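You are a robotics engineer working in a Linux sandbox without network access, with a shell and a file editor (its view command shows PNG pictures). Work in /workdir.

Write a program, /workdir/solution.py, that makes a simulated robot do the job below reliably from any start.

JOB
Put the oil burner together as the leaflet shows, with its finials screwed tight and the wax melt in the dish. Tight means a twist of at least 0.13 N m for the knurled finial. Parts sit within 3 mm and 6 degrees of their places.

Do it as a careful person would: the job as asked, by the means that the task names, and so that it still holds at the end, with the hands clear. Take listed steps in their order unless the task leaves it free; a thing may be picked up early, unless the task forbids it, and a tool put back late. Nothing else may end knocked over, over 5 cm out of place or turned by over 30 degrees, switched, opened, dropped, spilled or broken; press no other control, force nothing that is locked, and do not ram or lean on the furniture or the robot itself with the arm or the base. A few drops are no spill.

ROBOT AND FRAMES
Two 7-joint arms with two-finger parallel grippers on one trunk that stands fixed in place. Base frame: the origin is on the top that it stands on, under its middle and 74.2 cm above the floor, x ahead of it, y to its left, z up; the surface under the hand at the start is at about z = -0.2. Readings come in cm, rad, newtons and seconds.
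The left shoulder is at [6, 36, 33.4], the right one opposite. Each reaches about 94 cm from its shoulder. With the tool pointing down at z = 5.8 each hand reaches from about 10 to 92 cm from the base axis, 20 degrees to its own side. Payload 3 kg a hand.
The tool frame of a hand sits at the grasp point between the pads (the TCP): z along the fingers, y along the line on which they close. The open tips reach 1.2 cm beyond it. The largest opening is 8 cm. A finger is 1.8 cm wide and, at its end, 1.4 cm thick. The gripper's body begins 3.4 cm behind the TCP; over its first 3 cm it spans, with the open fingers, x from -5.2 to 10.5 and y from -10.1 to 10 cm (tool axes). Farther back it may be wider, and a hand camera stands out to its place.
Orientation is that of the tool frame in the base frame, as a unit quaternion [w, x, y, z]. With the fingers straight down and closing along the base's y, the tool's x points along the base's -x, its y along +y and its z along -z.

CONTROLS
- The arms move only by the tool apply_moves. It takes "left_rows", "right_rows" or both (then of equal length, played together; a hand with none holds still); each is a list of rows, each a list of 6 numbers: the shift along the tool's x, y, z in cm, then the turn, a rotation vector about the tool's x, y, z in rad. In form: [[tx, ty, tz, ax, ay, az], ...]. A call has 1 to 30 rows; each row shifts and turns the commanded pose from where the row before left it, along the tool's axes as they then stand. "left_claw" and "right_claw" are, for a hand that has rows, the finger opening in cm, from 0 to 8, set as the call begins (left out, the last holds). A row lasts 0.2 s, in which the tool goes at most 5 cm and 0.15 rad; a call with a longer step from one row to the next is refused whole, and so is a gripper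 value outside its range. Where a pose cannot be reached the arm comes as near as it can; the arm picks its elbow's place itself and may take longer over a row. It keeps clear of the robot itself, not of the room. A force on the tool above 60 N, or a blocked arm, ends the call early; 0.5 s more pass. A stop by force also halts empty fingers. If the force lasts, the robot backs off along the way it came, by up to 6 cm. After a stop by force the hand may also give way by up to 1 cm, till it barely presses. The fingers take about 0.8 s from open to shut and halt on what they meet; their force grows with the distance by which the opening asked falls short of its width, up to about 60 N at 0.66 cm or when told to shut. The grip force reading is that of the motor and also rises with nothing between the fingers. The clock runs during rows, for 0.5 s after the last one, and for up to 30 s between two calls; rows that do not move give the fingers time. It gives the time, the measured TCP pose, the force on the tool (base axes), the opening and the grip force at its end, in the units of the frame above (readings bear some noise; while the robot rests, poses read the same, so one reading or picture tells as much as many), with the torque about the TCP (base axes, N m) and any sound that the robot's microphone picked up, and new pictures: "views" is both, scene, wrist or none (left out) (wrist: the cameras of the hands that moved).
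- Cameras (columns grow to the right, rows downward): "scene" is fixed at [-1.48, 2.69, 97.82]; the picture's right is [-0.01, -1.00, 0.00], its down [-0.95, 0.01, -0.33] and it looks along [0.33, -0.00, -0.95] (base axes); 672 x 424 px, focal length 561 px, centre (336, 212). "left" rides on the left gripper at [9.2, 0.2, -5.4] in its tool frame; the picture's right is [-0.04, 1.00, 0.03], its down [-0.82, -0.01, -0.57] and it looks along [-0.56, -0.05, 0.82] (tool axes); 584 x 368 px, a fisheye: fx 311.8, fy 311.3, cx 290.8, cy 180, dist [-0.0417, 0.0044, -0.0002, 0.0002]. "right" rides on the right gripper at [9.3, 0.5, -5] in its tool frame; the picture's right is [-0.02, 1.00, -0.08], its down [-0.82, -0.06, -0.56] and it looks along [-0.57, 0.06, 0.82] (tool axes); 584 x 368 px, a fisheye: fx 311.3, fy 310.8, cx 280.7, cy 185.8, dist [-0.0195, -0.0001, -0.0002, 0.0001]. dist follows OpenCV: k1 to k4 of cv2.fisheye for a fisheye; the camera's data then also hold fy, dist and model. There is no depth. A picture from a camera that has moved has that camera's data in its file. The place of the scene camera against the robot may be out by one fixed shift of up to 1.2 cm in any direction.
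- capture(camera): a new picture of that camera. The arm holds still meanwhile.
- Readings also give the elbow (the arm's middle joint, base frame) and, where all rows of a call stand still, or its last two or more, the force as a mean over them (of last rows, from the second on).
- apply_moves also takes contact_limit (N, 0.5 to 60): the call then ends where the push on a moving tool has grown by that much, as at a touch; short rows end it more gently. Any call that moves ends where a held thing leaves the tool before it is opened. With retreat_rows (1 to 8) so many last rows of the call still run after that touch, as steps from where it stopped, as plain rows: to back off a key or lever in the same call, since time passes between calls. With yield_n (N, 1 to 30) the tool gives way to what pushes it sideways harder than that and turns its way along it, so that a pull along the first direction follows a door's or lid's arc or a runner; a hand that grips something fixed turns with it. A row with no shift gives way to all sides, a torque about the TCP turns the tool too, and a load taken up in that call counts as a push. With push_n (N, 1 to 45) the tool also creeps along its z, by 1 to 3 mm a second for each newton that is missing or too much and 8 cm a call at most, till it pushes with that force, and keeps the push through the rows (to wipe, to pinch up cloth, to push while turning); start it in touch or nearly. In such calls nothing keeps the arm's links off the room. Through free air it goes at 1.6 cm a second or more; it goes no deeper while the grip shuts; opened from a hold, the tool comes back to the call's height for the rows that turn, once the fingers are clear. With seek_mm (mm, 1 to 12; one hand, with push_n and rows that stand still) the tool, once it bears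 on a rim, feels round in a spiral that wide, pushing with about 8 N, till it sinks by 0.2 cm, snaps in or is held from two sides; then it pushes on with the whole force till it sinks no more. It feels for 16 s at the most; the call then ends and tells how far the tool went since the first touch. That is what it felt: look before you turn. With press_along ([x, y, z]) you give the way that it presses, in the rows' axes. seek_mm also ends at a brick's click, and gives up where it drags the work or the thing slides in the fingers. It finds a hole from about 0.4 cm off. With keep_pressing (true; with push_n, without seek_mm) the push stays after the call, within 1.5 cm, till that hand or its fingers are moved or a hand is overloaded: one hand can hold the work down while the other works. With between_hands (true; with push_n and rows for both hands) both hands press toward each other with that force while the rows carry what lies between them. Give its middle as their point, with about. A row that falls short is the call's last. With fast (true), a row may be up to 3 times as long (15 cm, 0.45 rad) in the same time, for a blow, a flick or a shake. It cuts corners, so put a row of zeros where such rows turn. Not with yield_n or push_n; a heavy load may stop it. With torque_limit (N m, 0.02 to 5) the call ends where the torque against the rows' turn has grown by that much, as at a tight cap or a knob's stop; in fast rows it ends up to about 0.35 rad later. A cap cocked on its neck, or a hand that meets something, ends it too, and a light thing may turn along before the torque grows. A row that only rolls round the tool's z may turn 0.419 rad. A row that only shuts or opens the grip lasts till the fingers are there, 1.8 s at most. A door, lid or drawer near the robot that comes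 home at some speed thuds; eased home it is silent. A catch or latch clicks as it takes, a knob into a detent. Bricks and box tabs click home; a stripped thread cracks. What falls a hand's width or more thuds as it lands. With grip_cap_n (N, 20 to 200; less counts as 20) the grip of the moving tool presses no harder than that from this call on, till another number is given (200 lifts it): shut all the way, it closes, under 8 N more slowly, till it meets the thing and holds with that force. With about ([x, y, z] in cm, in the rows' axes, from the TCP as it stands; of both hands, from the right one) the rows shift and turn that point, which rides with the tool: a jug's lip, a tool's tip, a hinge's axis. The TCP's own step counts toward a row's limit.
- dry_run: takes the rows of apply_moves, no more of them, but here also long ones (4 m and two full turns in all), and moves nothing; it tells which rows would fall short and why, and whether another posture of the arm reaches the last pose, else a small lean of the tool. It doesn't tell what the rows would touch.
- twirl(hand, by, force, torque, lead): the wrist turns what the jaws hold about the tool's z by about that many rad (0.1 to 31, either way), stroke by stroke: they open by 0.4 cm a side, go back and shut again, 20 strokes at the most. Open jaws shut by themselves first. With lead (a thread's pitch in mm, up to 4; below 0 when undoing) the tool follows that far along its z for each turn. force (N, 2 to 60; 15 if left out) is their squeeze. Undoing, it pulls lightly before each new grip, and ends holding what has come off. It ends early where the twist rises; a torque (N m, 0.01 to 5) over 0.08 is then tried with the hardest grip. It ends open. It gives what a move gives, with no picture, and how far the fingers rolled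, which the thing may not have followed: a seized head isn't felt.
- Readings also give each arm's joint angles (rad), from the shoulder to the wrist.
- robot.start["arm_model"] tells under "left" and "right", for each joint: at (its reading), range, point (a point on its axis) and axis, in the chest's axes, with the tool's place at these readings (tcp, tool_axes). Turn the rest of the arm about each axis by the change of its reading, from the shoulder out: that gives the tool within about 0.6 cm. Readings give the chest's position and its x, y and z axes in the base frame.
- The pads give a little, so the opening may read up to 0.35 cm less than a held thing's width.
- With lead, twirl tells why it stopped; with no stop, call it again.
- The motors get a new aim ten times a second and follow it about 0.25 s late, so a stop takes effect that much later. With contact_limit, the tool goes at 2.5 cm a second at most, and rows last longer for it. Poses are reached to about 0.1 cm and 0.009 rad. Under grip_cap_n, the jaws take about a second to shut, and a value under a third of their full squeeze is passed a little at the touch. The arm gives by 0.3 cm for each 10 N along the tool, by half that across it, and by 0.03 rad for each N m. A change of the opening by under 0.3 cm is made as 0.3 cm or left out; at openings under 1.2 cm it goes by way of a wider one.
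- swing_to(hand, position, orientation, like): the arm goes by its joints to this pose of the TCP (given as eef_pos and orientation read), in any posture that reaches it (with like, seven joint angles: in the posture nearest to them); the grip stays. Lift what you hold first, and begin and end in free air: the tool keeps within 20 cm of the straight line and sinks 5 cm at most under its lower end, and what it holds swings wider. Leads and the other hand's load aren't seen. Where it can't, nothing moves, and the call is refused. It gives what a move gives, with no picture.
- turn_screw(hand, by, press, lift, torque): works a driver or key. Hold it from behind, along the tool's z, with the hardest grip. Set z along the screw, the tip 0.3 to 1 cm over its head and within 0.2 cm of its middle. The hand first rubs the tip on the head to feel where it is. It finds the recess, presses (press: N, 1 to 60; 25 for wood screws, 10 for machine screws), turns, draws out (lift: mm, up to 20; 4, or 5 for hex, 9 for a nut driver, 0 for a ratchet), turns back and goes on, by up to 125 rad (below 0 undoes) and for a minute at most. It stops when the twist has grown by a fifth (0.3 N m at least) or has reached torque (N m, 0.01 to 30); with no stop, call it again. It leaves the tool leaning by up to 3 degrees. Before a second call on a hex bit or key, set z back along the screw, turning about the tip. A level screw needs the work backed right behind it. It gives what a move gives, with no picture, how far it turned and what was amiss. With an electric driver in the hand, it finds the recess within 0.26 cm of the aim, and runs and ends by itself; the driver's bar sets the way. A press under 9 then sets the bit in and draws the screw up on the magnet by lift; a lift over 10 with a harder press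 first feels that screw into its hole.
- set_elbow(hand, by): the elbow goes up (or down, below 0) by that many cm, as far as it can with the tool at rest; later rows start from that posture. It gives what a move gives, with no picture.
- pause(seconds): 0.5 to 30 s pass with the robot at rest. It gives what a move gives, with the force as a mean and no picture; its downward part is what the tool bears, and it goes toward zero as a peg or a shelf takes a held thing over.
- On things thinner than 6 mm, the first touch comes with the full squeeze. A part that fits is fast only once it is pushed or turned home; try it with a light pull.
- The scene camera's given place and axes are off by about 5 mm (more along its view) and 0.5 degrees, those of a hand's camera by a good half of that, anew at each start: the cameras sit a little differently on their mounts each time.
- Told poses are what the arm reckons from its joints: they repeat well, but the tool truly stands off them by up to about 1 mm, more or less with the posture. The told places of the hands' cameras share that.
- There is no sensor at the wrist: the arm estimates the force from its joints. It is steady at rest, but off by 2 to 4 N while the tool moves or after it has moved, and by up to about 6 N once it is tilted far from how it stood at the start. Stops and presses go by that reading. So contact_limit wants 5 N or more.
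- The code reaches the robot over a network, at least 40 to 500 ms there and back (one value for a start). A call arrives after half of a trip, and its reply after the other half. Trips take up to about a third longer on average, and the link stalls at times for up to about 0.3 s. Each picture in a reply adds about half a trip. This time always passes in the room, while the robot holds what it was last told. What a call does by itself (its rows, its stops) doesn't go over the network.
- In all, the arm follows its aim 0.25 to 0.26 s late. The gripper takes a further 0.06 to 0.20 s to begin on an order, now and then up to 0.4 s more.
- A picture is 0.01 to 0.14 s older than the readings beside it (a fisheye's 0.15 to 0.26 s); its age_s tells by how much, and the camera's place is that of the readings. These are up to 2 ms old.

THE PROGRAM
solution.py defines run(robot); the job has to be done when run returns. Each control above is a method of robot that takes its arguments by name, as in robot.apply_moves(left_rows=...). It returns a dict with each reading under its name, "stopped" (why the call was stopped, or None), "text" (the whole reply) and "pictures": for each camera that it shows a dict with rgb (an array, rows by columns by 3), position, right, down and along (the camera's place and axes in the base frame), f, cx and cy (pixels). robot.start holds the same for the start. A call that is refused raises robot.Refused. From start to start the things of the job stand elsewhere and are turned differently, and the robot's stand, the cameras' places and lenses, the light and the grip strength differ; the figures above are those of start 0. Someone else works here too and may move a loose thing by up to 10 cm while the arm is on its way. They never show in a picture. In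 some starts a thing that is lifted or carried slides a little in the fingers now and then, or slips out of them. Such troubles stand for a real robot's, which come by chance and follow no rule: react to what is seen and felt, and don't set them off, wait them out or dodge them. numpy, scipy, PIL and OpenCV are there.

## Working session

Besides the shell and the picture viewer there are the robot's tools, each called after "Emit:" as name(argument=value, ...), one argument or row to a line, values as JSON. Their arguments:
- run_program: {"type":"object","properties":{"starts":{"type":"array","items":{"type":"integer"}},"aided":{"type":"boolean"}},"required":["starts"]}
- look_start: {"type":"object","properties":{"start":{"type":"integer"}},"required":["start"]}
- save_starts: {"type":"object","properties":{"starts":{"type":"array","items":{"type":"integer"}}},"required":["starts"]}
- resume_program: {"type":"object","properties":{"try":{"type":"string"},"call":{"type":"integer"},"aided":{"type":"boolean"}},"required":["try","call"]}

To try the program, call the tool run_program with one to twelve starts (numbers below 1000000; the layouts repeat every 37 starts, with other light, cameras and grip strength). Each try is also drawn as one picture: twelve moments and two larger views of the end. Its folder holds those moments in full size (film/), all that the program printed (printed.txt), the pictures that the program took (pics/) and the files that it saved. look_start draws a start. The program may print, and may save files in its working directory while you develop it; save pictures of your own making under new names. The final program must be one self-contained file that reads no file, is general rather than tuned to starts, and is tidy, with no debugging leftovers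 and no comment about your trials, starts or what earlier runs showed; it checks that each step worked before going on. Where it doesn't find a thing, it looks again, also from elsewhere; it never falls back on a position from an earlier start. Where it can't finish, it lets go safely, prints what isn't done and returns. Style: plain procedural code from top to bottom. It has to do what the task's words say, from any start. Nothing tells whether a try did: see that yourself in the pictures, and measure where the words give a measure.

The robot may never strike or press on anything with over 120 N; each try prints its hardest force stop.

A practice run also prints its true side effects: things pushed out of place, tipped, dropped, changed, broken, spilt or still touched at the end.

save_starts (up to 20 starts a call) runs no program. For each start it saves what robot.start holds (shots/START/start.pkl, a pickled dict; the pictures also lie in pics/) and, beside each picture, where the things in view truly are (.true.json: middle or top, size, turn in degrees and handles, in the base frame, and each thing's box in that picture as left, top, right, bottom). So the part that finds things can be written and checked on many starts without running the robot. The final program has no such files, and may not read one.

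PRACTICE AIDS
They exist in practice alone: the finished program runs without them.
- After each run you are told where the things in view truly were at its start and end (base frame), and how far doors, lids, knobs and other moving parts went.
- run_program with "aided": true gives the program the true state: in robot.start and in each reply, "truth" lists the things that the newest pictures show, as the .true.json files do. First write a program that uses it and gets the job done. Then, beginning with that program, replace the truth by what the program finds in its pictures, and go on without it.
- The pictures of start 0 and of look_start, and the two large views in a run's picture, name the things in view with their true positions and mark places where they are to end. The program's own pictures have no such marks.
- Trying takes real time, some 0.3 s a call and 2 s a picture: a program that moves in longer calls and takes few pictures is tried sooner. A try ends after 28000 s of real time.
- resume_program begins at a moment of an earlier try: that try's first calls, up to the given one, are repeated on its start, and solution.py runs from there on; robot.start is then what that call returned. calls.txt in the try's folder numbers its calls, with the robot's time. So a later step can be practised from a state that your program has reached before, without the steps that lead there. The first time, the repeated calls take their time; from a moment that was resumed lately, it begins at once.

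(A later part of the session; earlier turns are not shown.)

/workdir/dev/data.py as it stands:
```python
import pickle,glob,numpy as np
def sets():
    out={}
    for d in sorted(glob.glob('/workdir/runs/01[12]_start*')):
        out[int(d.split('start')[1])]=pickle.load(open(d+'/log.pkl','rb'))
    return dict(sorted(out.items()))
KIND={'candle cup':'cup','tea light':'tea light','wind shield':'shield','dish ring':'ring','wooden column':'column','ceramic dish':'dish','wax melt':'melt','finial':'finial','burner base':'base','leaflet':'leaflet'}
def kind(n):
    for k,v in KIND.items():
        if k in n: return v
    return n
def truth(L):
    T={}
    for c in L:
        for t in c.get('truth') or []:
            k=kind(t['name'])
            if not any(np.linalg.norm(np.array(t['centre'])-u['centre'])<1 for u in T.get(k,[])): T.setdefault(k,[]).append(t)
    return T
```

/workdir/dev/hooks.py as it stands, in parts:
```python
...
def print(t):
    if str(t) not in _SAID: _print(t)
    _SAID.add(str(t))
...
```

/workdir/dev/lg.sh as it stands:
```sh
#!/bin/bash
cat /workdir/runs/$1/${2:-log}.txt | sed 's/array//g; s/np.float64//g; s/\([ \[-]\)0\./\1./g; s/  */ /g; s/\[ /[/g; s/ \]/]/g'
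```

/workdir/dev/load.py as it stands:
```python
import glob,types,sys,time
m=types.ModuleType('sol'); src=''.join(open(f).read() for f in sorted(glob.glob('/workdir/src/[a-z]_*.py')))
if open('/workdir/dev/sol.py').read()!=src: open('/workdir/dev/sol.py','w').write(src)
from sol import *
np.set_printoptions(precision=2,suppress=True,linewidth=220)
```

```bash
cd /workdir; cat src/b_geom.py src/c_view.py src/d_fit.py
```

```text
# ---------------------------------------------------------------- geometry

def unit(v):
    return v / np.maximum(np.linalg.norm(v, axis=-1, keepdims=True), 1e-9)


def flat(v):
    """Horizontal length."""
    return np.hypot(v[..., 0], v[..., 1])


def turn(vector):
    return Rotation.from_rotvec(vector).as_matrix()


def turn_of(matrix):
    return Rotation.from_matrix(matrix).as_rotvec()


def spin(axis, angle):
    return turn(np.multiply.outer(angle, axis))


def heading(angle):
    return np.stack([np.cos(angle), np.sin(angle), np.zeros_like(angle)], -1)


def around(count):
    return heading(np.arange(count) * 2 * np.pi / count)


def grid(*axes):
    return np.stack(np.meshgrid(*axes, indexing="ij"), -1).astype(float)


def down(yaw, pitch=0.0):
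    """Tool axes with the fingers down; a positive pitch (degrees) raises the camera."""
    return spin(Z, np.radians(yaw)) @ np.diag([-1.0, 1.0, -1.0]) @ spin(Y, np.radians(pitch))


def yaw_of(R):
    """The yaw of tool axes in degrees, counted so that it does not wrap within the wrist's range."""
    return (np.degrees(np.arctan2(-R[0, 1], R[1, 1])) + 100) % 360 - 100


def tilt(axes):
    """Degrees by which the z axis leans."""
    return np.degrees(np.arccos(np.clip(axes[2, 2], -1, 1)))


def changed(record, **fields):
    return Record(**{**vars(record), **fields})


def to_world(thing, points):
    return thing.p + thing.scale * np.asarray(points) @ thing.R.T


def to_local(thing, points):
    return (points - thing.p) @ thing.R / thing.scale


# ---------------------------------------------------------------- pictures

def make_view(picture, p, R, gap):
    """A picture with the pose of the tool, and the camera's told place on the tool."""
    rgb = picture["rgb"].astype(np.float32)
    light = np.log(cv2.GaussianBlur(rgb, (0, 0), 0.8) + 6)
    axes = np.array([picture["right"], picture["down"], picture["along"]], float)
    return Record(tone=np.sqrt(rgb), tint=light[..., [0, 2]] - light[..., [1]], p=p, R=R, gap=gap,
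                  told_eye=(np.array(picture["position"]) - p) @ R, told_axes=axes @ R,
                  focal=np.array([picture["f"], picture["fy"]]), dist=picture["dist"],
                  centre=np.array([picture["cx"], picture["cy"]]))


def aimed(view, mount):
    """The view with its camera put right by the mount's shift and turn."""
    return changed(view, eye=view.p + view.R @ (view.told_eye + mount[:3]),
                   axes=view.told_axes @ turn(mount[3:]).T @ view.R.T)


def masked(view):
    """The view with a mask of the pixels that the hand and the lens rim leave open."""
    clear = np.ones(view.tone.shape[:2], np.float32)
    for side in (-1, 1):
        for profile in ([(0, 1.2), (1.5, 1.2), (1.5, -0.6), (0, -0.6)],
                        [(0.8, -0.6), (1.5, 0), (2.7, -2.2), (2.7, -4), (1, -4)]):
            corners = np.array([(x, side * (view.gap / 2 + y), z) for y, z in profile for x in (-1, 1)])
            hull = cv2.convexHull(pixels(view, view.p + corners @ view.R.T).astype(np.int32))
            cv2.fillConvexPoly(clear, hull, 0)
    rows, columns = np.indices(clear.shape)
    clear[np.hypot(columns - view.centre[0], rows - view.centre[1]) > 1.02 * view.focal[0]] = 0
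    return changed(view, clear=cv2.erode(clear, np.ones((9, 9)), borderValue=0))


def pixels(view, points):
    v = (points - view.eye) @ view.axes.T
    radius = np.maximum(flat(v), 1e-9)
    angle = np.arctan2(radius, v[..., 2])
    bent = angle * np.polyval(np.r_[view.dist[::-1], 1], np.minimum(angle, 1.3) ** 2)
    return view.centre + view.focal * v[..., :2] * (bent / radius)[..., None]


def sample(image, spots):
    """The image's values at these pixel positions, zero outside it."""
    count = spots.size // 2
    table = np.zeros((count // 1024 + 1, 1024, 2), np.float32)
    table.reshape(-1, 2)[:count] = spots.reshape(-1, 2)
    values = cv2.remap(image, table, None, cv2.INTER_LINEAR)
    return values.reshape(table.size // 2, -1)[:count].reshape(spots.shape[:-1] + image.shape[2:])


def mean_over_views(views, images, points):
    """The mean of what the views show at these points, and how many of them see each."""
    total, count = 0.0, 0.0
    for view, image in zip(views, images):
        spots = pixels(view, points)
        seen = sample(view.clear, spots)
        total, count = total + (sample(image, spots).T * seen.T).T, count + seen
    return (total.T / np.maximum(count, 1).T).T, count


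def median_tint(views, points):
    tints = []
    for view in views:
        spots = pixels(view, points)
        tints.append(sample(view.tint, spots)[sample(view.clear, spots) > 0.5])
    return np.median(np.concatenate(tints), axis=0)


# ---------------------------------------------------------------- fitting outlines

def circle(centre, radius, spokes):
    """Edge points, each a row of its place and its direction."""
    return np.hstack([centre + radius * spokes, np.cross(Z, spokes)])


def flanks(centre, radius, heights, eye):
    """The two edges of an upright cylinder as seen from the eye."""
    toward = eye - centre
    half = np.arccos(min(radius / flat(toward), 1))
    sides = heading(np.arctan2(toward[1], toward[0]) + np.array([half, -half]))
    return np.array([np.r_[centre + radius * side + h * Z, way * Z]
                     for side, way in zip(sides, (1, -1)) for h in heights])


def base_outline(base, eye):
    edges = [[np.r_[PLATE_HALF * side + t * np.cross(Z, side), np.cross(Z, side)]
              for side in around(4) for t in np.linspace(-3.2, 3.2, 14)]]
    if base.bare:
        wire = circle(GALLERY_HEIGHT * Z, GALLERY_RADIUS, around(40))
        across = np.hstack([GALLERY_WIRE * unit(np.cross(wire[:, 3:], wire[:, :3] - eye)), np.zeros((40, 3))])
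        edges += [wire + across, wire - across]
        edges += [flanks(ROD_CIRCLE * spoke, ROD_RADIUS, np.linspace(0.5, 8.2, 16), eye) for spoke in around(3)]
    return np.vstack(edges)


def rim(centre, radius, thickness, spokes, eye, hole=False):
    """The edge of a flat piece: the lower one where its wall shows, else the upper one."""
    edges = circle(centre, radius, spokes)
    shows = (((eye - edges[:, :3]) * spokes).sum(1) > 0) != hole
    edges[:, 2] += thickness * ~shows
    edges[:, 3:] *= -1 if hole else 1
    return edges


def ring_outline(ring, eye):
    edges = [rim(0, ring.bore, ring.height, around(36), eye, hole=True)]
    for angle in np.radians([0, 120, 240]):
        lug = ROD_CIRCLE * heading(angle)
        edges += [rim(0, ring.radius, ring.height, heading(angle + np.linspace(0.35, 1.75, 12)), eye),
                  rim(lug, LUG_RADIUS, ring.height, heading(angle + np.linspace(-2, 2, 12)), eye),
                  rim(lug, HOLE_RADIUS, ring.height, around(6), eye, hole=True)]
    return np.vstack(edges)


def round_outline(part, eye):
    spokes = around(int(16 + 10 * part.radius))
    near = spokes @ eye > part.radius
    glass = part.name == "shield"
    edges = [circle(part.low * Z, part.radius, spokes[near | (eye[2] < part.low) | glass])]
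    if near.any():
        heights = np.arange(part.low + 0.15, part.high - 0.1, 0.3)
        edges.append(flanks(np.zeros(3), part.radius, heights, eye))
    if part.name == "column":
        edges += [circle(height * Z, part.radius, spokes[near]) for height in (FERRULE, part.height - FERRULE)]
    if part.name == "finial":
        middle = (part.height - part.top) * Z
        sight = unit(eye - middle)
        side = unit(np.cross(sight, Z + 1e-6 * X))
        outward = spokes @ [side, np.cross(sight, side), sight]
        dome = np.hstack([middle + part.top * outward, np.cross(sight, outward)])
        edges += [dome[outward[:, 2] > 0], circle(part.high * Z, part.radius - 0.05, spokes[near])]
    else:
        edges.append(circle(part.high * Z, part.top, spokes[near | (eye[2] > part.high) | glass]))
        if part.bore and eye[2] > part.high:
            edges.append(circle(part.high * Z, part.bore, spokes[::2]))
    return np.vstack(edges)


def make_part(name, p, R, scale):
    return changed(KINDS[name], name=name, p=p, R=R, scale=scale,
                   outline=ring_outline if name == "ring" else round_outline)


def trace(view, thing):
    """The thing's edge points in its own frame, their pixels, and the normals there."""
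    edges = thing.outline(thing, to_local(thing, view.eye))
    spots = pixels(view, to_world(thing, edges[:, :3]))
    along = unit(pixels(view, to_world(thing, edges[:, :3] + 0.01 * edges[:, 3:])) - spots)
    return edges[:, :3], spots, along[:, ::-1] * [-1, 1]


def strips(spots, normals, steps):
    """For each spot a strip of pixels, four wide, at these steps along its normal."""
    return (spots[:, None, None] + steps[:, None, None] * normals[:, None, None]
            + np.arange(-1.5, 2)[:, None] * (normals[:, ::-1] * [-1, 1])[:, None, None])


def nearest_edges(view, spots, normals, reach):
    """How far along its normal each spot lies from a sharp edge, and the weight of that edge."""
    steps = np.arange(-reach - 1, reach + 1.01, 0.25)
    profiles = sample(view.tone, strips(spots, normals, steps)).mean(2)
    slope = 4 * np.linalg.norm(ndimage.gaussian_filter1d(profiles, 2.5, axis=1, order=1), axis=2)
    before, here, after = slope[:, :-2], slope[:, 1:-1], slope[:, 2:]
    merit = (here >= before) * (here > after) * np.sqrt(here) * np.exp(-0.85 * (steps[1:-1] / reach) ** 2)
    best = np.arange(len(spots)), merit.argmax(1)
    between = (before - after)[best] / (2 * (before - 2 * here + after)[best] - 1e-9)
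    weight = np.minimum(here[best] / 0.4, 1) * (merit[best] > 0) * sample(view.clear, spots)
    return steps[1:-1][best[1]] + 0.25 * np.clip(between, -1, 1), weight


def nudged(thing, by):
    return changed(thing, p=thing.p + by[:3], R=turn(by[3:6]) @ thing.R, scale=thing.scale + by[6])


def fit_edges(views, thing, spread, reaches, mount=None):
    """Draw the thing's outline onto the edges in the views.

    spread says how free its shift, turn and scale are, then the camera's mount if one is given.
    Gives the thing and the mount.
    """
    spread = np.array(spread, float)
    free = np.flatnonzero(spread)

    def state(values):
        by = np.zeros(13)
        by[free] = values * spread[free]
        if mount is None:
            return nudged(thing, by), None, views
        return nudged(thing, by), mount + by[7:], [aimed(view, mount + by[7:]) for view in views]

    def across(values, traces):
        moved, _, seen_from = state(values)
        return np.concatenate([((pixels(view, to_world(moved, points)) - spots) * normals).sum(1)
                               for view, (points, spots, normals) in zip(seen_from, traces)])

    values = np.zeros(len(free))
    for reach in reaches:
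        moved, _, seen_from = state(values)
        traces = [trace(view, moved) for view in seen_from]
        offset, weight = np.hstack([nearest_edges(view, spots, normals, reach)
                                    for view, (_, spots, normals) in zip(views, traces)])
        slopes = np.stack([across(values + 0.001 * axis, traces) / 0.001 for axis in np.eye(len(free))], 1)
        step = np.zeros(len(free))
        for tolerance in np.geomspace(reach / 2, max(0.4, reach / 6), 6):
            trust = weight ** 2 / (1 + ((offset - slopes @ step) / tolerance) ** 2) / 4
            step = np.linalg.solve(slopes.T * trust @ slopes + np.eye(len(free)), slopes.T @ (trust * offset) - values)
        values = values + step
    return state(values)[:2]


def edge_share(views, thing):
    """The share of the thing's visible outline that lies along edges, however faint."""
    hits, seen = 0.0, 1e-9
    for view in views:
        _, spots, normals = trace(view, thing)
        offset, _ = nearest_edges(view, spots, normals, 3)
        patches = sample(view.tone, strips(spots + offset[:, None] * normals, normals, np.arange(-1.5, 2)))
        across, along = [((patches.mean(axis).transpose(0, 2, 1) @ [-1, -1, 1, 1]) ** 2).sum(1) for axis in (2, 1)]
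        clear = sample(view.clear, spots)
        hits += (clear * np.exp(-0.3 * offset ** 2) * (across - along) / (across + along + 0.2)).sum()
        seen += clear.sum()
    return hits / seen


# ---------------------------------------------------------------- board and base

def find_board(views, white):
    """A first guess of the burner's base from the green board that it sits on, or None."""
    points = grid(np.arange(5, 60, 0.4), np.arange(-55, 58, 0.4), 0.4)[:, :, 0]
    greens = [(((view.tint - white).sum(2) < -0.15) & (view.tint[..., 0] - white[0] < -0.07)).astype(np.float32)
              for view in views]
    green = ndimage.gaussian_filter(mean_over_views(views, greens, points)[0], 2)
    window = grid(np.arange(-85, 86), np.arange(-85, 86)) * 0.4
    best, base = 0.5, None
    for R in spin(Z, np.radians(np.arange(-25, 25.1, 0.5))):
        shape = (np.abs(window @ R[:2, :2]) < BOARD_HALF - 0.5).all(2)
        cover = cv2.filter2D(green, -1, shape / shape.sum(), borderType=cv2.BORDER_CONSTANT)
        if cover.max() > best:
            best, middle = cover.max(), points.reshape(-1, 3)[cover.argmax()]
            base = Record(p=middle + R @ [-BOARD_AHEAD, 0, PLATE_THICK], R=R, scale=1.0,
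                          outline=base_outline, bare=True)
    return base


def calibrate(views, base):
    """Fit the bare base and the camera's true mount together, starting from the brass gallery."""
    shifts = grid(np.arange(-2.5, 2.5, 0.1), np.arange(-2.5, 2.5, 0.1), GALLERY_HEIGHT).reshape(-1, 3)
    sightings = []
    for view in views:
        spots = [pixels(view, base.p + shifts[:, None] + (GALLERY_RADIUS + out) * around(24)) for out in (0, -0.7, 0.7)]
        on, inside, outside = [sample(view.tint[..., 0] - view.tint[..., 1], ring) for ring in spots]
        score = (np.clip(on - np.maximum(inside, outside), -0.3, 0.3) * sample(view.clear, spots[0])).mean(1)
        if score.max() > 0.1:
            sightings.append((view, pixels(view, base.p + shifts[score.argmax()])))

    def misses(values):
        centre = base.p + values[:3] + GALLERY_HEIGHT * Z
        return np.concatenate([pixels(aimed(view, values[3:]), centre) - spot for view, spot in sightings]
                              + [values / np.repeat([2, 0.4, 0.01], 3)])

    values = least_squares(misses, np.zeros(9), loss="soft_l1").x
    spread = [0.5, 0.5, 0.5, 0, 0, 0.03, 0.03] + [0.3] * 3 + [0.01] * 3
    return fit_edges(views, changed(base, p=base.p + values[:3]), spread, (6, 5, 4, 3, 2, 2), values[3:])
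```

```bash
cd /workdir; cat src/e_find.py src/f_room.py src/g_arm.py
```

```text
# ---------------------------------------------------------------- finding parts

def floor_height(job, points, margin=0.0):
    """The height of the table, the board or the base's plate under these points."""
    local = to_local(job.base, points)[..., :2]
    off_board = (np.abs(local - [BOARD_AHEAD, 0]) > BOARD_HALF + margin).any(-1)
    off_plate = (np.abs(local) > PLATE_HALF + margin).any(-1)
    return job.base.p[2] - job.base.scale * (PLATE_THICK * off_plate + BOARD_THICK * off_board)


def on_floor(job, points):
    return points * [1, 1, 0] + floor_height(job, points)[..., None] * Z


def middle_of(part):
    return to_world(part, part.height / 2 * Z)


def coloured(job, view, name):
    """The view with a map of how much each pixel looks like this kind of part."""
    kind, tint = KINDS[name], view.tint - job.white
    if kind.hue is None:
        # The glass only warms what lies behind it; across the board's green, table and board read alike.
        warmth = tint @ unit(job.green[::-1] * [-1, 1]) / kind.vivid
        colour = np.clip(warmth, -1, 2.5)
    else:
        hue = np.degrees(np.arctan2(tint[..., 1:], tint[..., :1]))
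        off = np.abs((hue - kind.hue + 180) % 360 - 180).min(2)
        colour = np.clip(2 * flat(tint) / kind.vivid - 1, 0, 1) * np.clip((32 - off) / 14, 0, 1)
    colour = colour.astype(np.float32)
    tone = np.dstack([view.tone, 2 * colour]) if kind.hue is None else view.tone
    return changed(view, colour=colour, tone=tone)


def outside_by(part, points):
    """Roughly how far these points lie outside the part's material."""
    local = to_local(part, points)
    sideways = flat(local) - part.radius
    if part.name == "ring":
        lugs = flat(local[..., None, :] - ROD_CIRCLE * around(3)).min(-1) - LUG_RADIUS
        sideways = np.minimum(np.maximum(sideways, part.bore - flat(local)), lugs)
    return np.maximum(sideways, np.abs(local[..., 2] - part.height / 2) - part.height / 2)


def resting_poses(name, scale, fallen):
    """The ways in which such a part may rest on a floor, with its middle over the origin."""
    kind = KINDS[name]
    if name == "ring":
        foot = (0 if fallen else RAIL_HEIGHT) * Z
        return [make_part(name, foot, R, scale) for R in spin(Z, np.radians(np.arange(0, 120, 10)))]
    if fallen and kind.height > 4:
        return [make_part(name, kind.radius * Z - kind.height / 2 * R[:, 2], R, scale)
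                for R in turn(around(24)[:12] * np.pi / 2)]
    return [make_part(name, np.zeros(3), np.eye(3), scale)]


def colour_guesses(job, views, name, corner, far_corner, count, fallen=False):
    """The poses in this area that best match the part's colour, the best first."""
    cell = 0.3
    points = on_floor(job, grid(*[np.arange(a - 7, b + 7, cell) for a, b in zip(corner[:2], far_corner)], 0)[:, :, 0])
    window = grid(np.arange(-23, 24) * cell, np.arange(-23, 24) * cell, 0)[:, :, 0]
    maps = [view.colour for view in views]
    if name == "shield":
        maps = [np.clip(colour, -0.5, 1) * (cv2.dilate(colour, np.ones((5, 5))) < 2.3) for colour in maps]
    poses, slices, scores = resting_poses(name, job.base.scale, fallen), {}, []
    for pose in poses:
        shares = (0.2, 0.5, 0.8) if pose.height > 4 else (0.55,) if name in ("finial", "melt") else (0.9,)
        heights = {round(to_world(pose, share * pose.height * Z)[2], 2) for share in shares}
        score = 0.0
        for height in heights:
            if height not in slices:
                colour, seen = mean_over_views(views, maps, points + height * Z)
                slices[height] = colour * np.minimum(seen / min(len(views), 2), 1)
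            distance = outside_by(pose, window + height * Z)
            inside, halo = distance < 0, (distance > 0.4) & (distance < 1.2)
            if name == "shield":
                inside &= distance > -0.6
            sides = [halo & (window @ side > 0) for side in around(4)]
            score = score + np.array([cv2.filter2D(slices[height], -1, inside / inside.sum() - side / side.sum())
                                      for side in sides])
        scores.append(score.min(0) / len(heights))
    best, which = np.max(scores, 0), np.argmax(scores, 0)
    peaks = 23 + np.argwhere(((best == ndimage.maximum_filter(best, 9)) & (best > 0.06))[23:-23, 23:-23])
    peaks = sorted(map(tuple, peaks), key=lambda at: -best[at])[:count]
    return [changed(poses[which[at]], p=poses[which[at]].p + points[at]) for at in peaks]


def snap_to_colour(views, part, reach):
    """The part shifted to where its colour best fills its silhouette, with that contrast."""
    span = np.linspace(-reach, reach, 2 * int(reach / 0.15) + 1)
    shifts = grid(span, span, 0).reshape(-1, 3)
    total, seen = np.zeros(len(shifts)), 5.0
    for view in views:
        points, spots, normals = trace(view, part)
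        beyond = ((spots - spots[:, None]) * normals[:, None]).sum(2)
        way = 1.0 * (beyond.max(1) < 0.7) - (beyond.min(1) > -0.7)
        outward = 2.5 * (way[:, None] * normals)[way != 0]
        spots = pixels(view, to_world(part, points[way != 0]) + shifts[:, None])
        contrast = np.tanh((sample(view.colour, spots - outward) - sample(view.colour, spots + outward)) / 0.4)
        clear = sample(view.clear, spots)
        total, seen = total + (contrast * clear).sum(1), seen + clear.sum(1)
    score = total / seen
    return changed(part, p=part.p + shifts[score.argmax()], colour=score.max())


def best_views(views, point, count):
    """The nearest views that show this point, if any do."""
    showing = [view for view in views if sample(view.clear, pixels(view, point[None]))[0] > 0.5] or views
    return sorted(showing, key=lambda view: np.linalg.norm(view.eye - point))[:count]


def turned_about_middle(part, vector):
    middle = middle_of(part)
    return changed(part, p=middle + turn(vector) @ (part.p - middle), R=turn(vector) @ part.R)


def rated(views, part):
    """The part with how well colour and edges bear it out; one that is half out of sight counts less."""
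    part = changed(snap_to_colour(views, part, 0), edges=edge_share(views, part))
    in_sight = max(sample(view.clear, trace(view, part)[1]).mean() for view in views)
    return changed(part, rating=(part.colour + 2 * part.edges) / 3 * min(in_sight / 0.75, 1))


def at_rest(part):
    """The plain resting pose from which the part was fitted, brought under where it is now."""
    return changed(part.rest, p=part.rest.p + (middle_of(part) - middle_of(part.rest)) * [1, 1, 0])


def may_rest(job, part):
    """Whether the part could stay like this: it lies, or there is a step for it to lean on."""
    under = middle_of(part) + (part.radius + 0.5) * around(12)
    on_cleats = np.abs(to_local(job.base, under)[:, :2]).max(1).min() < PLATE_HALF + 1.5
    return tilt(part.R) > 70 or part.name == "ring" or on_cleats or np.ptp(floor_height(job, under)) > 0.1


def refine(job, views, guess, thorough):
    """The part's pose by its edges: as guessed if that fits, else leaning or fallen."""
    views = best_views(views, middle_of(guess), 4)
    guess = changed(guess, rest=changed(guess, rest=None))
    is_ring = guess.name == "ring"
    level, _ = fit_edges(views, guess, [0.3, 0.3, 0.3 * is_ring, 0, 0, 0.2, 0], (5, 3, 2, 2))
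    fits = [rated(views, level)]
    leans = [np.zeros(3)]
    if thorough:
        leans += list(around(6) * min(0.4, 1.2 / guess.height))
        if guess.name in ("finial", "melt"):
            leans += [axis * angle for axis in around(8) for angle in (1.0, 1.6, 2.1)]
    for lean in leans:
        free = snap_to_colour(views, turned_about_middle(level, lean), 0.45)
        free, _ = fit_edges(views, free, [0.5] * 3 + [0.25] * 3 + [0], (7, 5, 3, 2, 2))
        if np.linalg.norm(free.p - level.p) > 0.25 or tilt(level.R.T @ free.R) > 8:
            fits.append(rated(views, free))
    return max(fits, key=lambda fit: fit.rating - (0 if fit is fits[0] else 0.05 if may_rest(job, fit) else 0.22))


def search(job, views, name, corner, far_corner, fallen=False):
    """What looks like this kind of part in this area, the best first."""
    wanted = KINDS[name].count
    count = 25 if fallen or name == "shield" else wanted + 8
    guesses = colour_guesses(job, views, name, corner, far_corner, count, fallen)
    guesses = [snap_to_colour(best_views(views, middle_of(guess), 5), guess, 1.2) for guess in guesses]
    guesses = sorted(guesses, key=lambda guess: -guess.colour)[:wanted + 3]
    found = [refine(job, views, guess, False) for guess in guesses if guess.colour > 0.2]
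    return sorted(found, key=lambda part: -part.rating)


# ---------------------------------------------------------------- what is in the way

def find_leaflet(job, views):
    """The leaflet's face as a pose: the leaning plane behind the board on which the views agree."""
    greys = [np.log(view.tone.mean(2) + 1) for view in views]
    prints = [np.clip((cv2.GaussianBlur(grey, (0, 0), 2.5) - cv2.GaussianBlur(grey, (0, 0), 8)) / 0.05, -1, 1)
              * view.clear for view, grey in zip(views, greys)]
    face = grid(0, np.arange(-32, 32.1, 0.8), np.arange(1, 18, 0.8))[0]
    width = int(2 * LEAFLET_HALF / 0.8)
    planes = []
    for swivel, behind in grid(np.radians(np.arange(-9, 9.1, 1.5)), np.arange(0.1, 12, 0.3)).reshape(-1, 2):
        R = job.base.R @ spin(Z, swivel) @ spin(Y, LEAFLET_LEAN)
        foot = on_floor(job, to_world(job.base, (BOARD_AHEAD + BOARD_HALF[0] + behind) * X))
        seen = np.array([sample(image, pixels(view, foot + face @ R.T)) for view, image in zip(views, prints)])
        agreement = (seen.sum(0) ** 2 - 1.3 * (seen ** 2).sum(0)).sum(1)
        score = ndimage.gaussian_filter1d(np.convolve(agreement, np.ones(width), "same"), 3)
        planes.append(Record(p=foot + face[score.argmax(), 0, 1] * R[:, 1], R=R, scale=1.0, score=score.max()))
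    leaflet = max(planes, key=lambda plane: plane.score)
    # The edges of the dark plan in its lowest row tell how far to the side it stands.
    shifts = np.outer(np.arange(-4, 4, 0.2), Y)
    bands = grid(0, LEAFLET_PLAN + np.array([-4, -3, 3, 4]), np.arange(2, 7, 0.5))
    light = mean_over_views(views, greys, to_world(leaflet, shifts[:, None, None] + bands))[0].mean(2)
    return changed(leaflet, p=to_world(leaflet, shifts[np.argmax(light @ [1, -1, -1, 1])]))


def open_ground(job, view):
    """The pixels that show bare table or board: smooth, of their colours, and joined to the board's surround."""
    tint = cv2.GaussianBlur(view.tint, (0, 0), 1.5) - job.white
    greenness = np.clip(tint @ job.green / (job.green @ job.green), 0, 1)
    grey = cv2.GaussianBlur(view.tone.mean(2), (0, 0), 1)
    smooth = np.hypot(*np.gradient(grey)) < 0.13
    plain = ndimage.binary_erosion(smooth & (flat(tint - greenness[..., None] * job.green) < 0.17), iterations=2)
    labels, _ = ndimage.label(plain)
    seeds = on_floor(job, to_world(job.base, grid(np.arange(-16, 18), np.arange(-36, 37), 0).reshape(-1, 3)))
    spots = np.round(pixels(view, seeds))
    columns, rows = spots[sample(view.clear, spots) > 0.5].astype(int).T
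    ground = (np.bincount(labels[rows, columns], minlength=labels.max() + 1) > 8)[labels] & plain
    return ndimage.binary_dilation(ground, iterations=4).astype(np.float32)


def find_clutter(job, views):
    """The cells over the table in which no view sees through to bare ground, and which of them are filled."""
    ground = on_floor(job, grid(np.arange(9, 70, 1.5), np.arange(-66, 62, 1.5), 0))
    cells = ground + np.arange(0, 30, 1.5)[:, None] * Z
    share, seen = mean_over_views(views, [open_ground(job, view) for view in views], cells)
    filled = np.logical_and.accumulate((share < 0.15) & (seen > 0.5), axis=2)
    filled = ndimage.binary_opening(filled, np.ones((2, 2, 2)))
    off_board = np.abs(to_local(job.base, ground)[..., :2] - [BOARD_AHEAD, 0]) > BOARD_HALF + 3
    filled &= off_board.any(-1) & ((ground[..., 0] > 18) | (np.abs(ground[..., 1]) > 47))
    local = to_local(job.leaflet, ground)
    return cells, filled & ((np.abs(local[..., 1]) > LEAFLET_HALF + 3) | (local[..., 0] < -8))


def balls(centres, radius):
    centres = np.reshape(centres, (-1, 3))
    return np.c_[centres, np.full(len(centres), radius)]


def clutter_surface(cells, filled, parts):
    """The outermost cells of whatever stands on the table besides the parts and what they hide."""
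    by_parts = np.min([flat(cells - middle_of(part)) - part.radius for part in parts], axis=0, initial=np.inf)
    labels, count = ndimage.label(filled & (by_parts > 2))
    stands_alone = np.bincount(labels[(by_parts > 7) | (cells[..., 2] > 7)], minlength=count + 1) > 0
    filled = stands_alone[labels] & (labels > 0)
    filled = (filled | (filled[..., :1] & (cells[..., 2] < 11))) & (cells[..., 2] < 27.5)
    return cells[filled & ~ndimage.binary_erosion(filled, border_value=1)]


def leaflet_balls(leaflet):
    length = LEAFLET_HEIGHT / np.cos(LEAFLET_LEAN)
    face = grid(1.75, np.linspace(-1, 1, 28) * (LEAFLET_HALF - 1.6), np.linspace(0, length - 1, 20))
    edges = to_world(leaflet, grid(0.2, [-LEAFLET_HALF, LEAFLET_HALF], np.linspace(0, length, 50)))
    under_edges = np.linspace(edges * [1, 1, 0], edges, 12)[..., ::4, :]
    return np.vstack([balls(to_world(leaflet, face), 2), balls(edges, 0.45), balls(under_edges, 0.4)])


def robot_balls(job):
    """The camera post, the parked left arm and the feet of both arms, as wide as the controller takes them."""
    _, _, joints, axes = forward(job.arms["left"], job.now["left_joint angles"])
    found = [balls([(0, 0, 0), (0, 0, 3.5)], 5.5), balls(grid(np.arange(-11.5, 7, 1.5), [-1.7, 0, 1.7], 10), 1.4),
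             balls(grid(0, 0, np.arange(12, 70, 2)), 2.5),
             balls(joints[0, 1] + np.outer([-7, 0, 7], axes[0, 1]), 6),
             balls([np.linspace(joints[0, a], joints[0, a + 2], 8) for a in (1, 3)], 7)]
    for hand, girth in (("left", 10.8), ("right", 9.3)):
        foot = job.arms[hand].point[0] * [1, 1, 0]
        found += [balls(foot + grid(0, 0, [0, 3, 6]), girth), balls(foot + 12 * Z, 10),
                  balls(foot + grid(0, 0, np.arange(15, 30, 3)), 8.2)]
    return np.vstack(found)


def board_balls(base):
    """The base's rods, and what is fixed to the board: the cleats, the ring's rails and the columns' pegs."""
    rods = ROD_CIRCLE * around(3)[:, None] + np.linspace(0, ROD_HEIGHT - 0.1, 18)[:, None] * Z
    across, along = [-6.55, 6.55], np.outer([-1, 1], np.linspace(4.1, 6.55, 5)).ravel()
    rails = np.linspace(4.7, 9.8, 12), RAILS_ASIDE + np.array([-0.5, 0.5]) * RAILS_APART
    rows = [(across, along), (along, across), rails, (-3.8, [13.0, 18.6, 24.2])]
    holders = np.vstack([grid(x, y, RAIL_HEIGHT - 0.5 - PLATE_THICK).reshape(-1, 3) for x, y in rows])
    return np.vstack([balls(to_world(base, rods), ROD_RADIUS), balls(to_world(base, holders), 0.4)])


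def part_balls(part):
    spokes = around(int(6 + 6 * part.radius))
    heights = np.linspace(part.low, part.high, int(2.5 + part.high - part.low))
    points = [part.radius * spokes + height * Z for height in heights] + [[part.height * Z]]
    if part.name == "ring":
        points += [ROD_CIRCLE * lug + LUG_RADIUS * around(8) + part.high * Z for lug in around(3)]
    return balls(to_world(part, np.vstack(points)), 0.0)


def obstacles(job, near, reach, but=None):
    """All that is known to be in the way near this point, as rows of centre and radius."""
    parts = [part_balls(part) for part in job.loose + job.fitted if part is not but]
    found = np.vstack([job.room, balls(job.clutter, job.berth), board_balls(job.base)] + parts)
    return found[flat(found[:, :3] - near) - found[:, 3] < reach]


def hand_boxes(gap):
    """Lowest and highest corners, in the tool frame, of boxes round the hand; the two pads come first."""
    boxes = []
    for x, inner, outer, back, front in ((0.9, 0, 1.45, -0.55, PAD_TIP), (1, 0.9, 2.1, -1.5, -0.3),
                                         (1.05, 1.05, 2.65, -3.4, -1.5)):
        boxes += [[(-x, gap / 2 + inner, back), (x, gap / 2 + outer, front)],
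                  [(-x, -gap / 2 - outer, back), (x, -gap / 2 - inner, front)]]
    return np.array(boxes + HAND_BODY)


def clearance(job, near, p, R, gap, held=None):
    """The least distance of the hand, and of what it holds, from these balls and from the floor."""
    boxes = hand_boxes(gap)
    if held is not None:
        load = part_balls(changed(held, low=0.0))[:, :3]
        boxes = np.concatenate([boxes, [[load.min(0), load.max(0)]]])
    middles, halves = boxes.mean(1), (boxes[:, 1] - boxes[:, 0]) / 2
    near = near[np.linalg.norm(near[:, :3] - p + 7 * R[:, 2], axis=1) - near[:, 3] < 17]
    beyond = np.abs(((near[:, :3] - p) @ R)[:, None] - middles) - halves
    distance = np.linalg.norm(np.maximum(beyond, 0), axis=2) + np.minimum(beyond.max(2), 0) - near[:, 3:]
    corners = p + (middles[:, None] + halves[:, None] * BOX_POINTS) @ R.T
    above = (corners[..., 2] - floor_height(job, corners, 0.3)).min(1)
    fingers = above[:6].min() if above[:6].min() < 0 else np.inf
    return min(distance.min(initial=np.inf), above[6:].min(), fingers)


def arm_clearance(job, near, joints):
    """The least distance of the right wrist and forearm from these balls."""
    p, R, points, _ = forward(job.arms["right"], joints)
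    centres = np.vstack([p - WRIST_BEHIND * R[..., 2], *np.linspace(points[:, 5], points[:, 3], 6)[:3]])
    near = near[(near[:, 2] > 8) & (flat(near[:, :3] - points[0, 0]) > 1)]
    distance = np.linalg.norm(centres[:, None] - near[:, :3], axis=2) - near[:, 3]
    return min(distance.min(initial=np.inf), centres[:, 2].min() - 1) - 6.5


# ---------------------------------------------------------------- the arm's joints

def load_arm(start, hand):
    model, chest = start["arm_model"][hand], np.array(start["chest position"])
    return Record(at=np.array(model["at"]), range=np.array(model["range"]), axis=unit(np.array(model["axis"])),
                  point=np.array(model["point"]) + chest, tcp=np.array(model["tcp"]) + chest,
                  R=turn(turn_of(np.transpose(model["tool_axes"]))))


def forward(arm, joints):
    """For rows of joint angles: the tool's places and axes, and the joints' places and axes."""
    joints = np.atleast_2d(joints)
    R, shift = np.tile(np.eye(3), (len(joints), 1, 1)), np.zeros(3)
    points, axes = [], []
    for point, axis, angles in zip(arm.point, arm.axis, (joints - arm.at).T):
        points.append(R @ point + shift)
        axes.append(R @ axis)
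        R = R @ spin(axis, angles)
        shift = points[-1] - R @ point
    return R @ arm.tcp + shift, R @ arm.R, np.stack(points, 1), np.stack(axes, 1)


def angle_about(axis, u, v):
    return np.arctan2(np.cross(u, v) @ axis, (u * v).sum(-1) - (u @ axis) * (v @ axis))


def two_turns(first, second, u, v, branch):
    """The angles about two crossing axes that take u to v, and where such angles exist."""
    cosine, normal = first @ second, np.cross(first, second)
    a = (v @ first - cosine * (u @ second)) / (1 - cosine ** 2)
    b = (u @ second - cosine * (v @ first)) / (1 - cosine ** 2)
    rest = ((u * u).sum(-1) - a * a - b * b - 2 * a * b * cosine) / (normal @ normal)
    between = np.outer(a, first) + np.outer(b, second) + np.outer(branch * np.sqrt(np.abs(rest)), normal)
    return angle_about(first, between, v), angle_about(second, u, between), rest >= 0


def strain(joints):
    """How awkward a posture is: the elbow swung aside or folded tight, the wrist twisted or bent back."""
    _, q2, q3, q4, q5, q6, _ = np.transpose(joints)
    return (12 * (np.sin(q2) * np.sin(q3)) ** 2 + 0.2 * q3 ** 2 + 8 * np.maximum(q4 - 2.95, 0)
            + 0.3 * q5 ** 2 + 3 * np.maximum(0.2 - q6, 0))


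def posture(arm, p, R):
    """Joint angles for this tool pose with the elbow up, the wrist in front and room in every joint, or None."""
    axis, (shoulder, elbow, wrist) = arm.axis, arm.point[[0, 3, 5]]
    d7, branch1, branch5 = grid(np.linspace(*arm.range[6], 120) - arm.at[6], [1, -1], [1, -1]).reshape(-1, 3).T
    R7 = R @ arm.R.T
    R6 = R7 @ spin(axis[6], -d7)
    reach = p + R7 @ (arm.point[6] - arm.tcp) + R6 @ (wrist - arm.point[6]) - shoulder
    upper, lower = np.linalg.norm(shoulder - elbow), np.linalg.norm(wrist - elbow)
    cosine = (upper ** 2 + lower ** 2 - (reach ** 2).sum(1)) / (2 * upper * lower)
    d4 = angle_about(axis[3], wrist - elbow, shoulder - elbow) % (2 * np.pi) - np.arccos(np.clip(cosine, -1, 1))
    R4 = spin(axis[3], d4)
    d5, d6, wrist_ok = two_turns(axis[4], axis[5], -np.einsum("nji,nj->ni", R6, reach),
                                 (shoulder - elbow) @ R4 + elbow - wrist, branch5)
    R3 = R6 @ (R4 @ spin(axis[4], d5) @ spin(axis[5], d6)).transpose(0, 2, 1)
    d1, d2, shoulder_ok = two_turns(axis[0], axis[1], axis[2][None], R3 @ axis[2], branch1)
    d3 = angle_about(axis[2], axis[3], (spin(axis[0], d1) @ spin(axis[1], d2)).transpose(0, 2, 1) @ R3 @ axis[3])
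    middle = arm.range.mean(1)
    joints = (np.stack([d1, d2, d3, d4, d5, d6, d7], 1) + arm.at - middle + np.pi) % (2 * np.pi) - np.pi + middle
    room = np.minimum(joints - arm.range[:, 0], arm.range[:, 1] - joints) - [0.2, 0.1, 1.1, 0.025, 1.4, 0.1, 0.25]
    joints = joints[(np.abs(cosine) < 1) & wrist_ok & shoulder_ok & (room > 0).all(1)
                    & (reach[:, 0] > 3) & (strain(joints) < 4)]
    return joints[strain(joints).argmin()] if len(joints) else None
```

```bash
cd /workdir/dev; cat rj.py prep.py | cut -c1-220; for r in ../runs/02[456]_*; do ./lg.sh $(basename $r) | grep 'base True' | awk -v r=$(basename $r) '{gsub(/[\[\]]/,""); if ($4*$4+$5*$5>0.03) print r, $0}'; done
```

```text
# rebuild a job from a run's log
from prep import *
import sys,os
st=pickle.load(open('/workdir/shots/0/start.pkl','rb'))
arms={h:load_arm(st,h) for h in('left','right')}
def part_of(d):
    p=Record(**d,outline=ring_outline if d['name']=='ring' else round_outline); return changed(p,rest=p)
def views_of(run):
    L=pickle.load(open(f'/workdir/runs/{run}/log.pkl','rb')); V=[]
    for c in L:
        c['rgb']=cv2.imdecode(c['rgb'],1); V.append(changed(masked(aimed(make_view(c,c['p'],c['R'],c['gap']),L[-1]['mount'])),rgb=c['rgb'],tag=c['tag'],c=c))
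    return V
def job_at(V,i,room=True):
    c=V[i].c; x,y,z,w=Rotation.from_matrix(c['R']).as_quat()
    job=Record(failed=[],berth=2.5,clutter=np.zeros((0,3)) if c.get('clutter') is None else c['clutter'],aim=(c['p'],c['R']),base=Record(**c['base'],outline=base_outline),white=c['white'],green=c['green'],mount=c['mount'
      now={'right_joint angles':c['q'],'left_joint angles':c['ql'],'right_eef_pos':c['p'],'right_orientation':[w,x,y,z],'right_finger_gap':c['gap']})
    if c.get('room') is not None: job.room=c['room']
    elif room: b=job.base.bare; job.base.bare=True; take_stock(job,V[:11]); job.base.bare=b
    job.loose=[part_of(d) for d in c['loose']]; job.fitted=[part_of(d) for d in c['fitted']]
    return job
def explain(job,p,R):
    here, gap = pose(job), job.now["right_finger_gap"]
    near = obstacles(job, (here[0] + p) / 2, flat(here[0] - p) / 2 + 35)
    print('from',here[0],np.array(job.now['right_joint angles']),'to',p,posture(arms['right'],p,R),clearance(job, near, *here, gap, job.held), clearance(job, near, p, R, gap, job.held))
    for height in (0, 16, 21, 27, 35, 42):
        stops = [raised(job, *end, height) for end in (here, (p, R)) if end[0][2] < height - 1]
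        path = path_through(job, stops + [(p, R)])
        if path is None: print(height,None); continue
        c=[clearance(job, near, *step[1:], gap, job.held) for step in path]; i=np.argmin(c)
        print(height,round(c[i],2),i,len(c),path[i][1],round(arm_clearance(job, near, [step[0] for step in path]),2))
import json
def pic_view(run,n,V0,gap):
    f=f'/workdir/runs/{run}/pics/{n:03d}_right'; c=json.load(open(f+'.json')); c['rgb']=cv2.imread(f+'.png')[...,::-1].copy()
    A=np.array([c['right'],c['down'],c['along']]); R=turn(turn_of(A.T@V0[0].told_axes)); p=np.array(c['position'])-R@V0[0].told_eye
    return changed(masked(aimed(make_view(c,p,R,gap),V0[-1].c['mount'])),rgb=c['rgb'])
from load import *
from data import *
from mont import mont
CAL=pickle.load(open('/workdir/dev/calib.pkl','rb'))
def prep(s,left=True):
    L=pickle.load(open(glob.glob(f'/workdir/runs/01[12]_start{s}')[0]+'/log.pkl','rb'))
    white,m,p,R,sc=CAL[s]; base=Record(p=p,R=R,scale=sc,outline=base_outline,bare=True); V=[]
    mk=lambda c,m: changed(masked(aimed(make_view(c,c['p'],c['R'],c['gap']),m)),tag=c['tag'].replace('light','tea light'),rgb=c['rgb'],hand=c['hand'])
    V=[mk(c,m) for c in L if c['hand']=='right']
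    if left:
        W=[mk(c,np.zeros(6)) for c in L if c['hand']=='left']; wl=median_tint(W,grid(np.arange(7,14),np.arange(-20,21),-.4))
        b,ml=calibrate(W,base); ml[:3]+=(base.p-b.p)@W[0].R
        V+=[changed(masked(aimed(v,ml)),tint=v.tint-wl+white) for v in W[1:3]]
    return V,base,white,truth(L)
def crop(v,target,half,n=300):
    z=unit(np.array(target,float)-v.eye); x=unit(np.cross(z,Z)); y=np.cross(z,x)
    g=np.linspace(-half,half,n); P=np.array(target)+g[None,:,None]*x+g[:,None,None]*y
    uv=pixels(v,P).astype(np.float32)
    im=cv2.remap(v.rgb,uv[...,0],uv[...,1],cv2.INTER_CUBIC)[...,::-1].copy()
    im=(255*(im/255.)**.7).astype(np.uint8)
    def to(Q):
        d=Q-v.eye; d=d/(d@z)[:,None]*((target-v.eye)@z); return (np.c_[d@x,d@y]/half+1)*(n-1)/2
    return im,to

def draw(v,part,half=None,n=300,txt=''):
    im,to=crop(v,to_world(part,Z*part.height/2),half or np.hypot(part.radius*(1.5 if part.name=='ring' else 1),part.height/2)*1.25,n)
    for q in to(to_world(part,trace(v,part)[0])): cv2.circle(im,tuple(np.round(q).astype(int)),1,(0,0,255),-1)
    cv2.putText(im,txt,(3,14),0,.5,(0,255,255),1)
    return im
def from_truth(k,t,base):
    z=base.p[2]-1.5*base.scale
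    if t['foot_top_z'][0]<z-.4: z-=.85*base.scale
    return make_part(k,np.r_[t['centre'][:2],z],np.eye(3),base.scale)
024_start23 894 base True -.09 -.41 . .72
024_start23 1185 base True .05 .37 . .95
024_start3 414 base True -.5 .03 . .97
024_start3 559 base True .39 -. . .92
024_start5 898 base True -.12 -.51 . .62
024_start5 986 base True .12 .55 . .92
025_start21 700 base True .01 .18 . .96
025_start26 1215 base True .06 -.44 . .91
026_start31 1081 base True .06 .49 . .81
026_start31 1113 base True .03 .49 . .84
026_start41 482 base True .04 -.99 . .82
026_start67 833 base True -.08 -.58 . .97
026_start67 838 base True -. .38 . .96
```

```bash
cd /workdir/dev; cat > b1.py <<'E'
import pickle,glob,sys,numpy as np
np.set_printoptions(precision=2,suppress=True)
for r in sorted(glob.glob('../runs/'+sys.argv[1])):
    L=pickle.load(open(r+'/log.pkl','rb')); out=[]; last=None; T0=None;B0=None
    for i,c in enumerate(L[11:],11):
        T=[t for t in c['truth'] or [] if 'base' in t['name']]
        if not T or not c['base']: continue
        t=np.array(T[0]['centre'][:2]); b=c['base']['p'][:2]
        if T0 is None: T0=t;B0=b;a0=T[0]['turn'] if 'turn' in T[0] else None
        cur=np.r_[t-T0,b-B0]
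        if last is not None and np.abs(cur-last).max()>0.12: out.append(f"#{i} T{t-T0} B{b-B0}")
        last=cur
    print(r[8:],'; '.join(out))
E
python3 b1.py '02[0456]_*' | cut -c1-330; python3 -c "
import pickle
L=pickle.load(open('../runs/026_start31/log.pkl','rb'));print([t for t in L[65]['truth'] if 'base' in t['name'] or 'board' in t['name']])"
```

```text
020_start1 
020_start15 #75 T[ 0.1 -0.1] B[ 0.01 -0.15]
020_start16 #106 T[-0.1  0. ] B[-0.04  0.02]
020_start17 #44 T[0. 0.] B[ 0.03 -0.1 ]
020_start18 #50 T[0.  0.2] B[ 0.05 -0.04]; #54 T[0. 0.] B[ 0.01 -0.12]
020_start2 #81 T[-0.3  0.6] B[0.09 0.01]; #84 T[-0.3  0.5] B[-0.32  0.15]; #86 T[-0.3  0.5] B[-0.26  0.5 ]
020_start20 #41 T[0. 0.] B[ 0.02 -0.14]; #45 T[0. 0.] B[-0.02 -0.05]
020_start30 
024_start1 #49 T[ 0.  -0.1] B[-0.05 -0.13]; #72 T[-0.1 -0.1] B[-0.08 -0.23]; #75 T[-0.1 -0.1] B[-0.2  -0.16]
024_start19 #67 T[-0.1  0. ] B[-0.17 -0.04]
024_start23 #77 T[-0.2 -0.3] B[-0.   -0.03]; #78 T[-0.2 -0.3] B[-0.09 -0.44]; #87 T[-0.2 -0.3] B[-0.16 -0.5 ]; #95 T[-0.2 -0.4] B[-0.13 -0.16]
024_start25 #21 T[-0.3  0. ] B[ 0.02 -0.01]; #25 T[0. 0.] B[ 0.01 -0.07]; #26 T[0. 0.] B[-0.01  0.06]; #51 T[0. 0.] B[-0.05 -0.05]
024_start3 #49 T[0. 0.] B[-0.43 -0.06]; #51 T[-0.1 -0.1] B[-0.05 -0.05]
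024_start30 
024_start32 #69 T[-0.1 -0.1] B[-0.17 -0.06]
024_start33 #86 T[-0.1 -0.1] B[-0.08 -0.15]
024_start5 #46 T[0. 0.] B[ 0.02 -0.12]; #60 T[0. 0.] B[ 0.03 -0.17]; #62 T[-0.1 -0.1] B[ 0.01 -0.35]; #68 T[-0.1 -0.1] B[-0.12 -0.86]; #74 T[-0.1 -0.1] B[-0.04 -0.32]
024_start55 
024_start7 
024_start9 #54 T[-0.1  0. ] B[-0.2   0.03]
025_start11 #66 T[-0.5 -0.4] B[-0.1  -0.17]; #67 T[-0.8 -1.3] B[-0.1  -0.17]; #76 T[-1.  -1.6] B[-0.1  -0.17]; #85 T[-1.  -1.8] B[-0.1  -0.17]; #102 T[-0.6 -1.9] B[-0.1  -0.17]
025_start12 #58 T[ 0.  -0.1] B[-0.18 -0.05]; #59 T[ 0.  -0.1] B[-0.04 -0.04]
025_start14 
025_start21 #62 T[0. 0.] B[-0.06 -0.16]; #70 T[0. 0.] B[-0.03 -0.03]; #143 T[0. 0.] B[-0.05 -0.05]
025_start22 #45 T[0. 0.] B[0.02 0.05]
025_start24 #47 T[0. 0.] B[-0.   -0.11]
025_start26 #85 T[ 0.2 -0.2] B[0.12 0.19]; #86 T[ 0.2 -0.2] B[ 0.18 -0.25]
025_start27 
025_start28 #66 T[ 0.  -0.1] B[ 0.   -0.17]; #112 T[-0.1 -0.2] B[-0.11 -0.17]
025_start40 #45 T[0. 0.] B[-0.02 -0.09]
025_start6 #41 T[0. 0.] B[-0.05 -0.11]
025_start8 
026_start29 #56 T[0. 0.] B[ 0.02 -0.01]
026_start31 #66 T[0. 0.] B[0.07 0.37]; #69 T[0.  0.1] B[0.1  0.85]
026_start34 
026_start35 
026_start36 
026_start37 #41 T[0. 0.] B[ 0.01 -0.1 ]; #83 T[0. 0.] B[0.04 0.12]
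026_start41 #64 T[0. 0.] B[ 0.09 -0.98]
026_start47 #48 T[0. 0.] B[ 0.01 -0.1 ]
026_start48 #53 T[0.  0.1] B[-0.07 -0.05]; #70 T[-0.1  0. ] B[-0.07 -0.13]
026_start50 
026_start67 #59 T[-0.2 -0.3] B[-0.06 -0.09]; #60 T[-0.2 -0.3] B[-0.14 -0.67]; #61 T[-0.2 -0.3] B[-0.15 -0.3 ]
026_start92 #41 T[0. 0.] B[-0.01 -0.15]
[{'name': 'marble burner base', 'centre': [28.0, 0.9, 5.2], 'size': [12.3, 12.3, 10.3], 'yaw': -91.0, 'tilt': 0, 'foot_top_z': [0.1, 10.4]}, {'name': 'green work board', 'centre': [31.5, 0.8, 0.3], 'size': [61.0, 25.6, 2.3], 'yaw': -91.0, 'tilt': 0, 'foot_top_z': [-0.8, 1.5]}]
```

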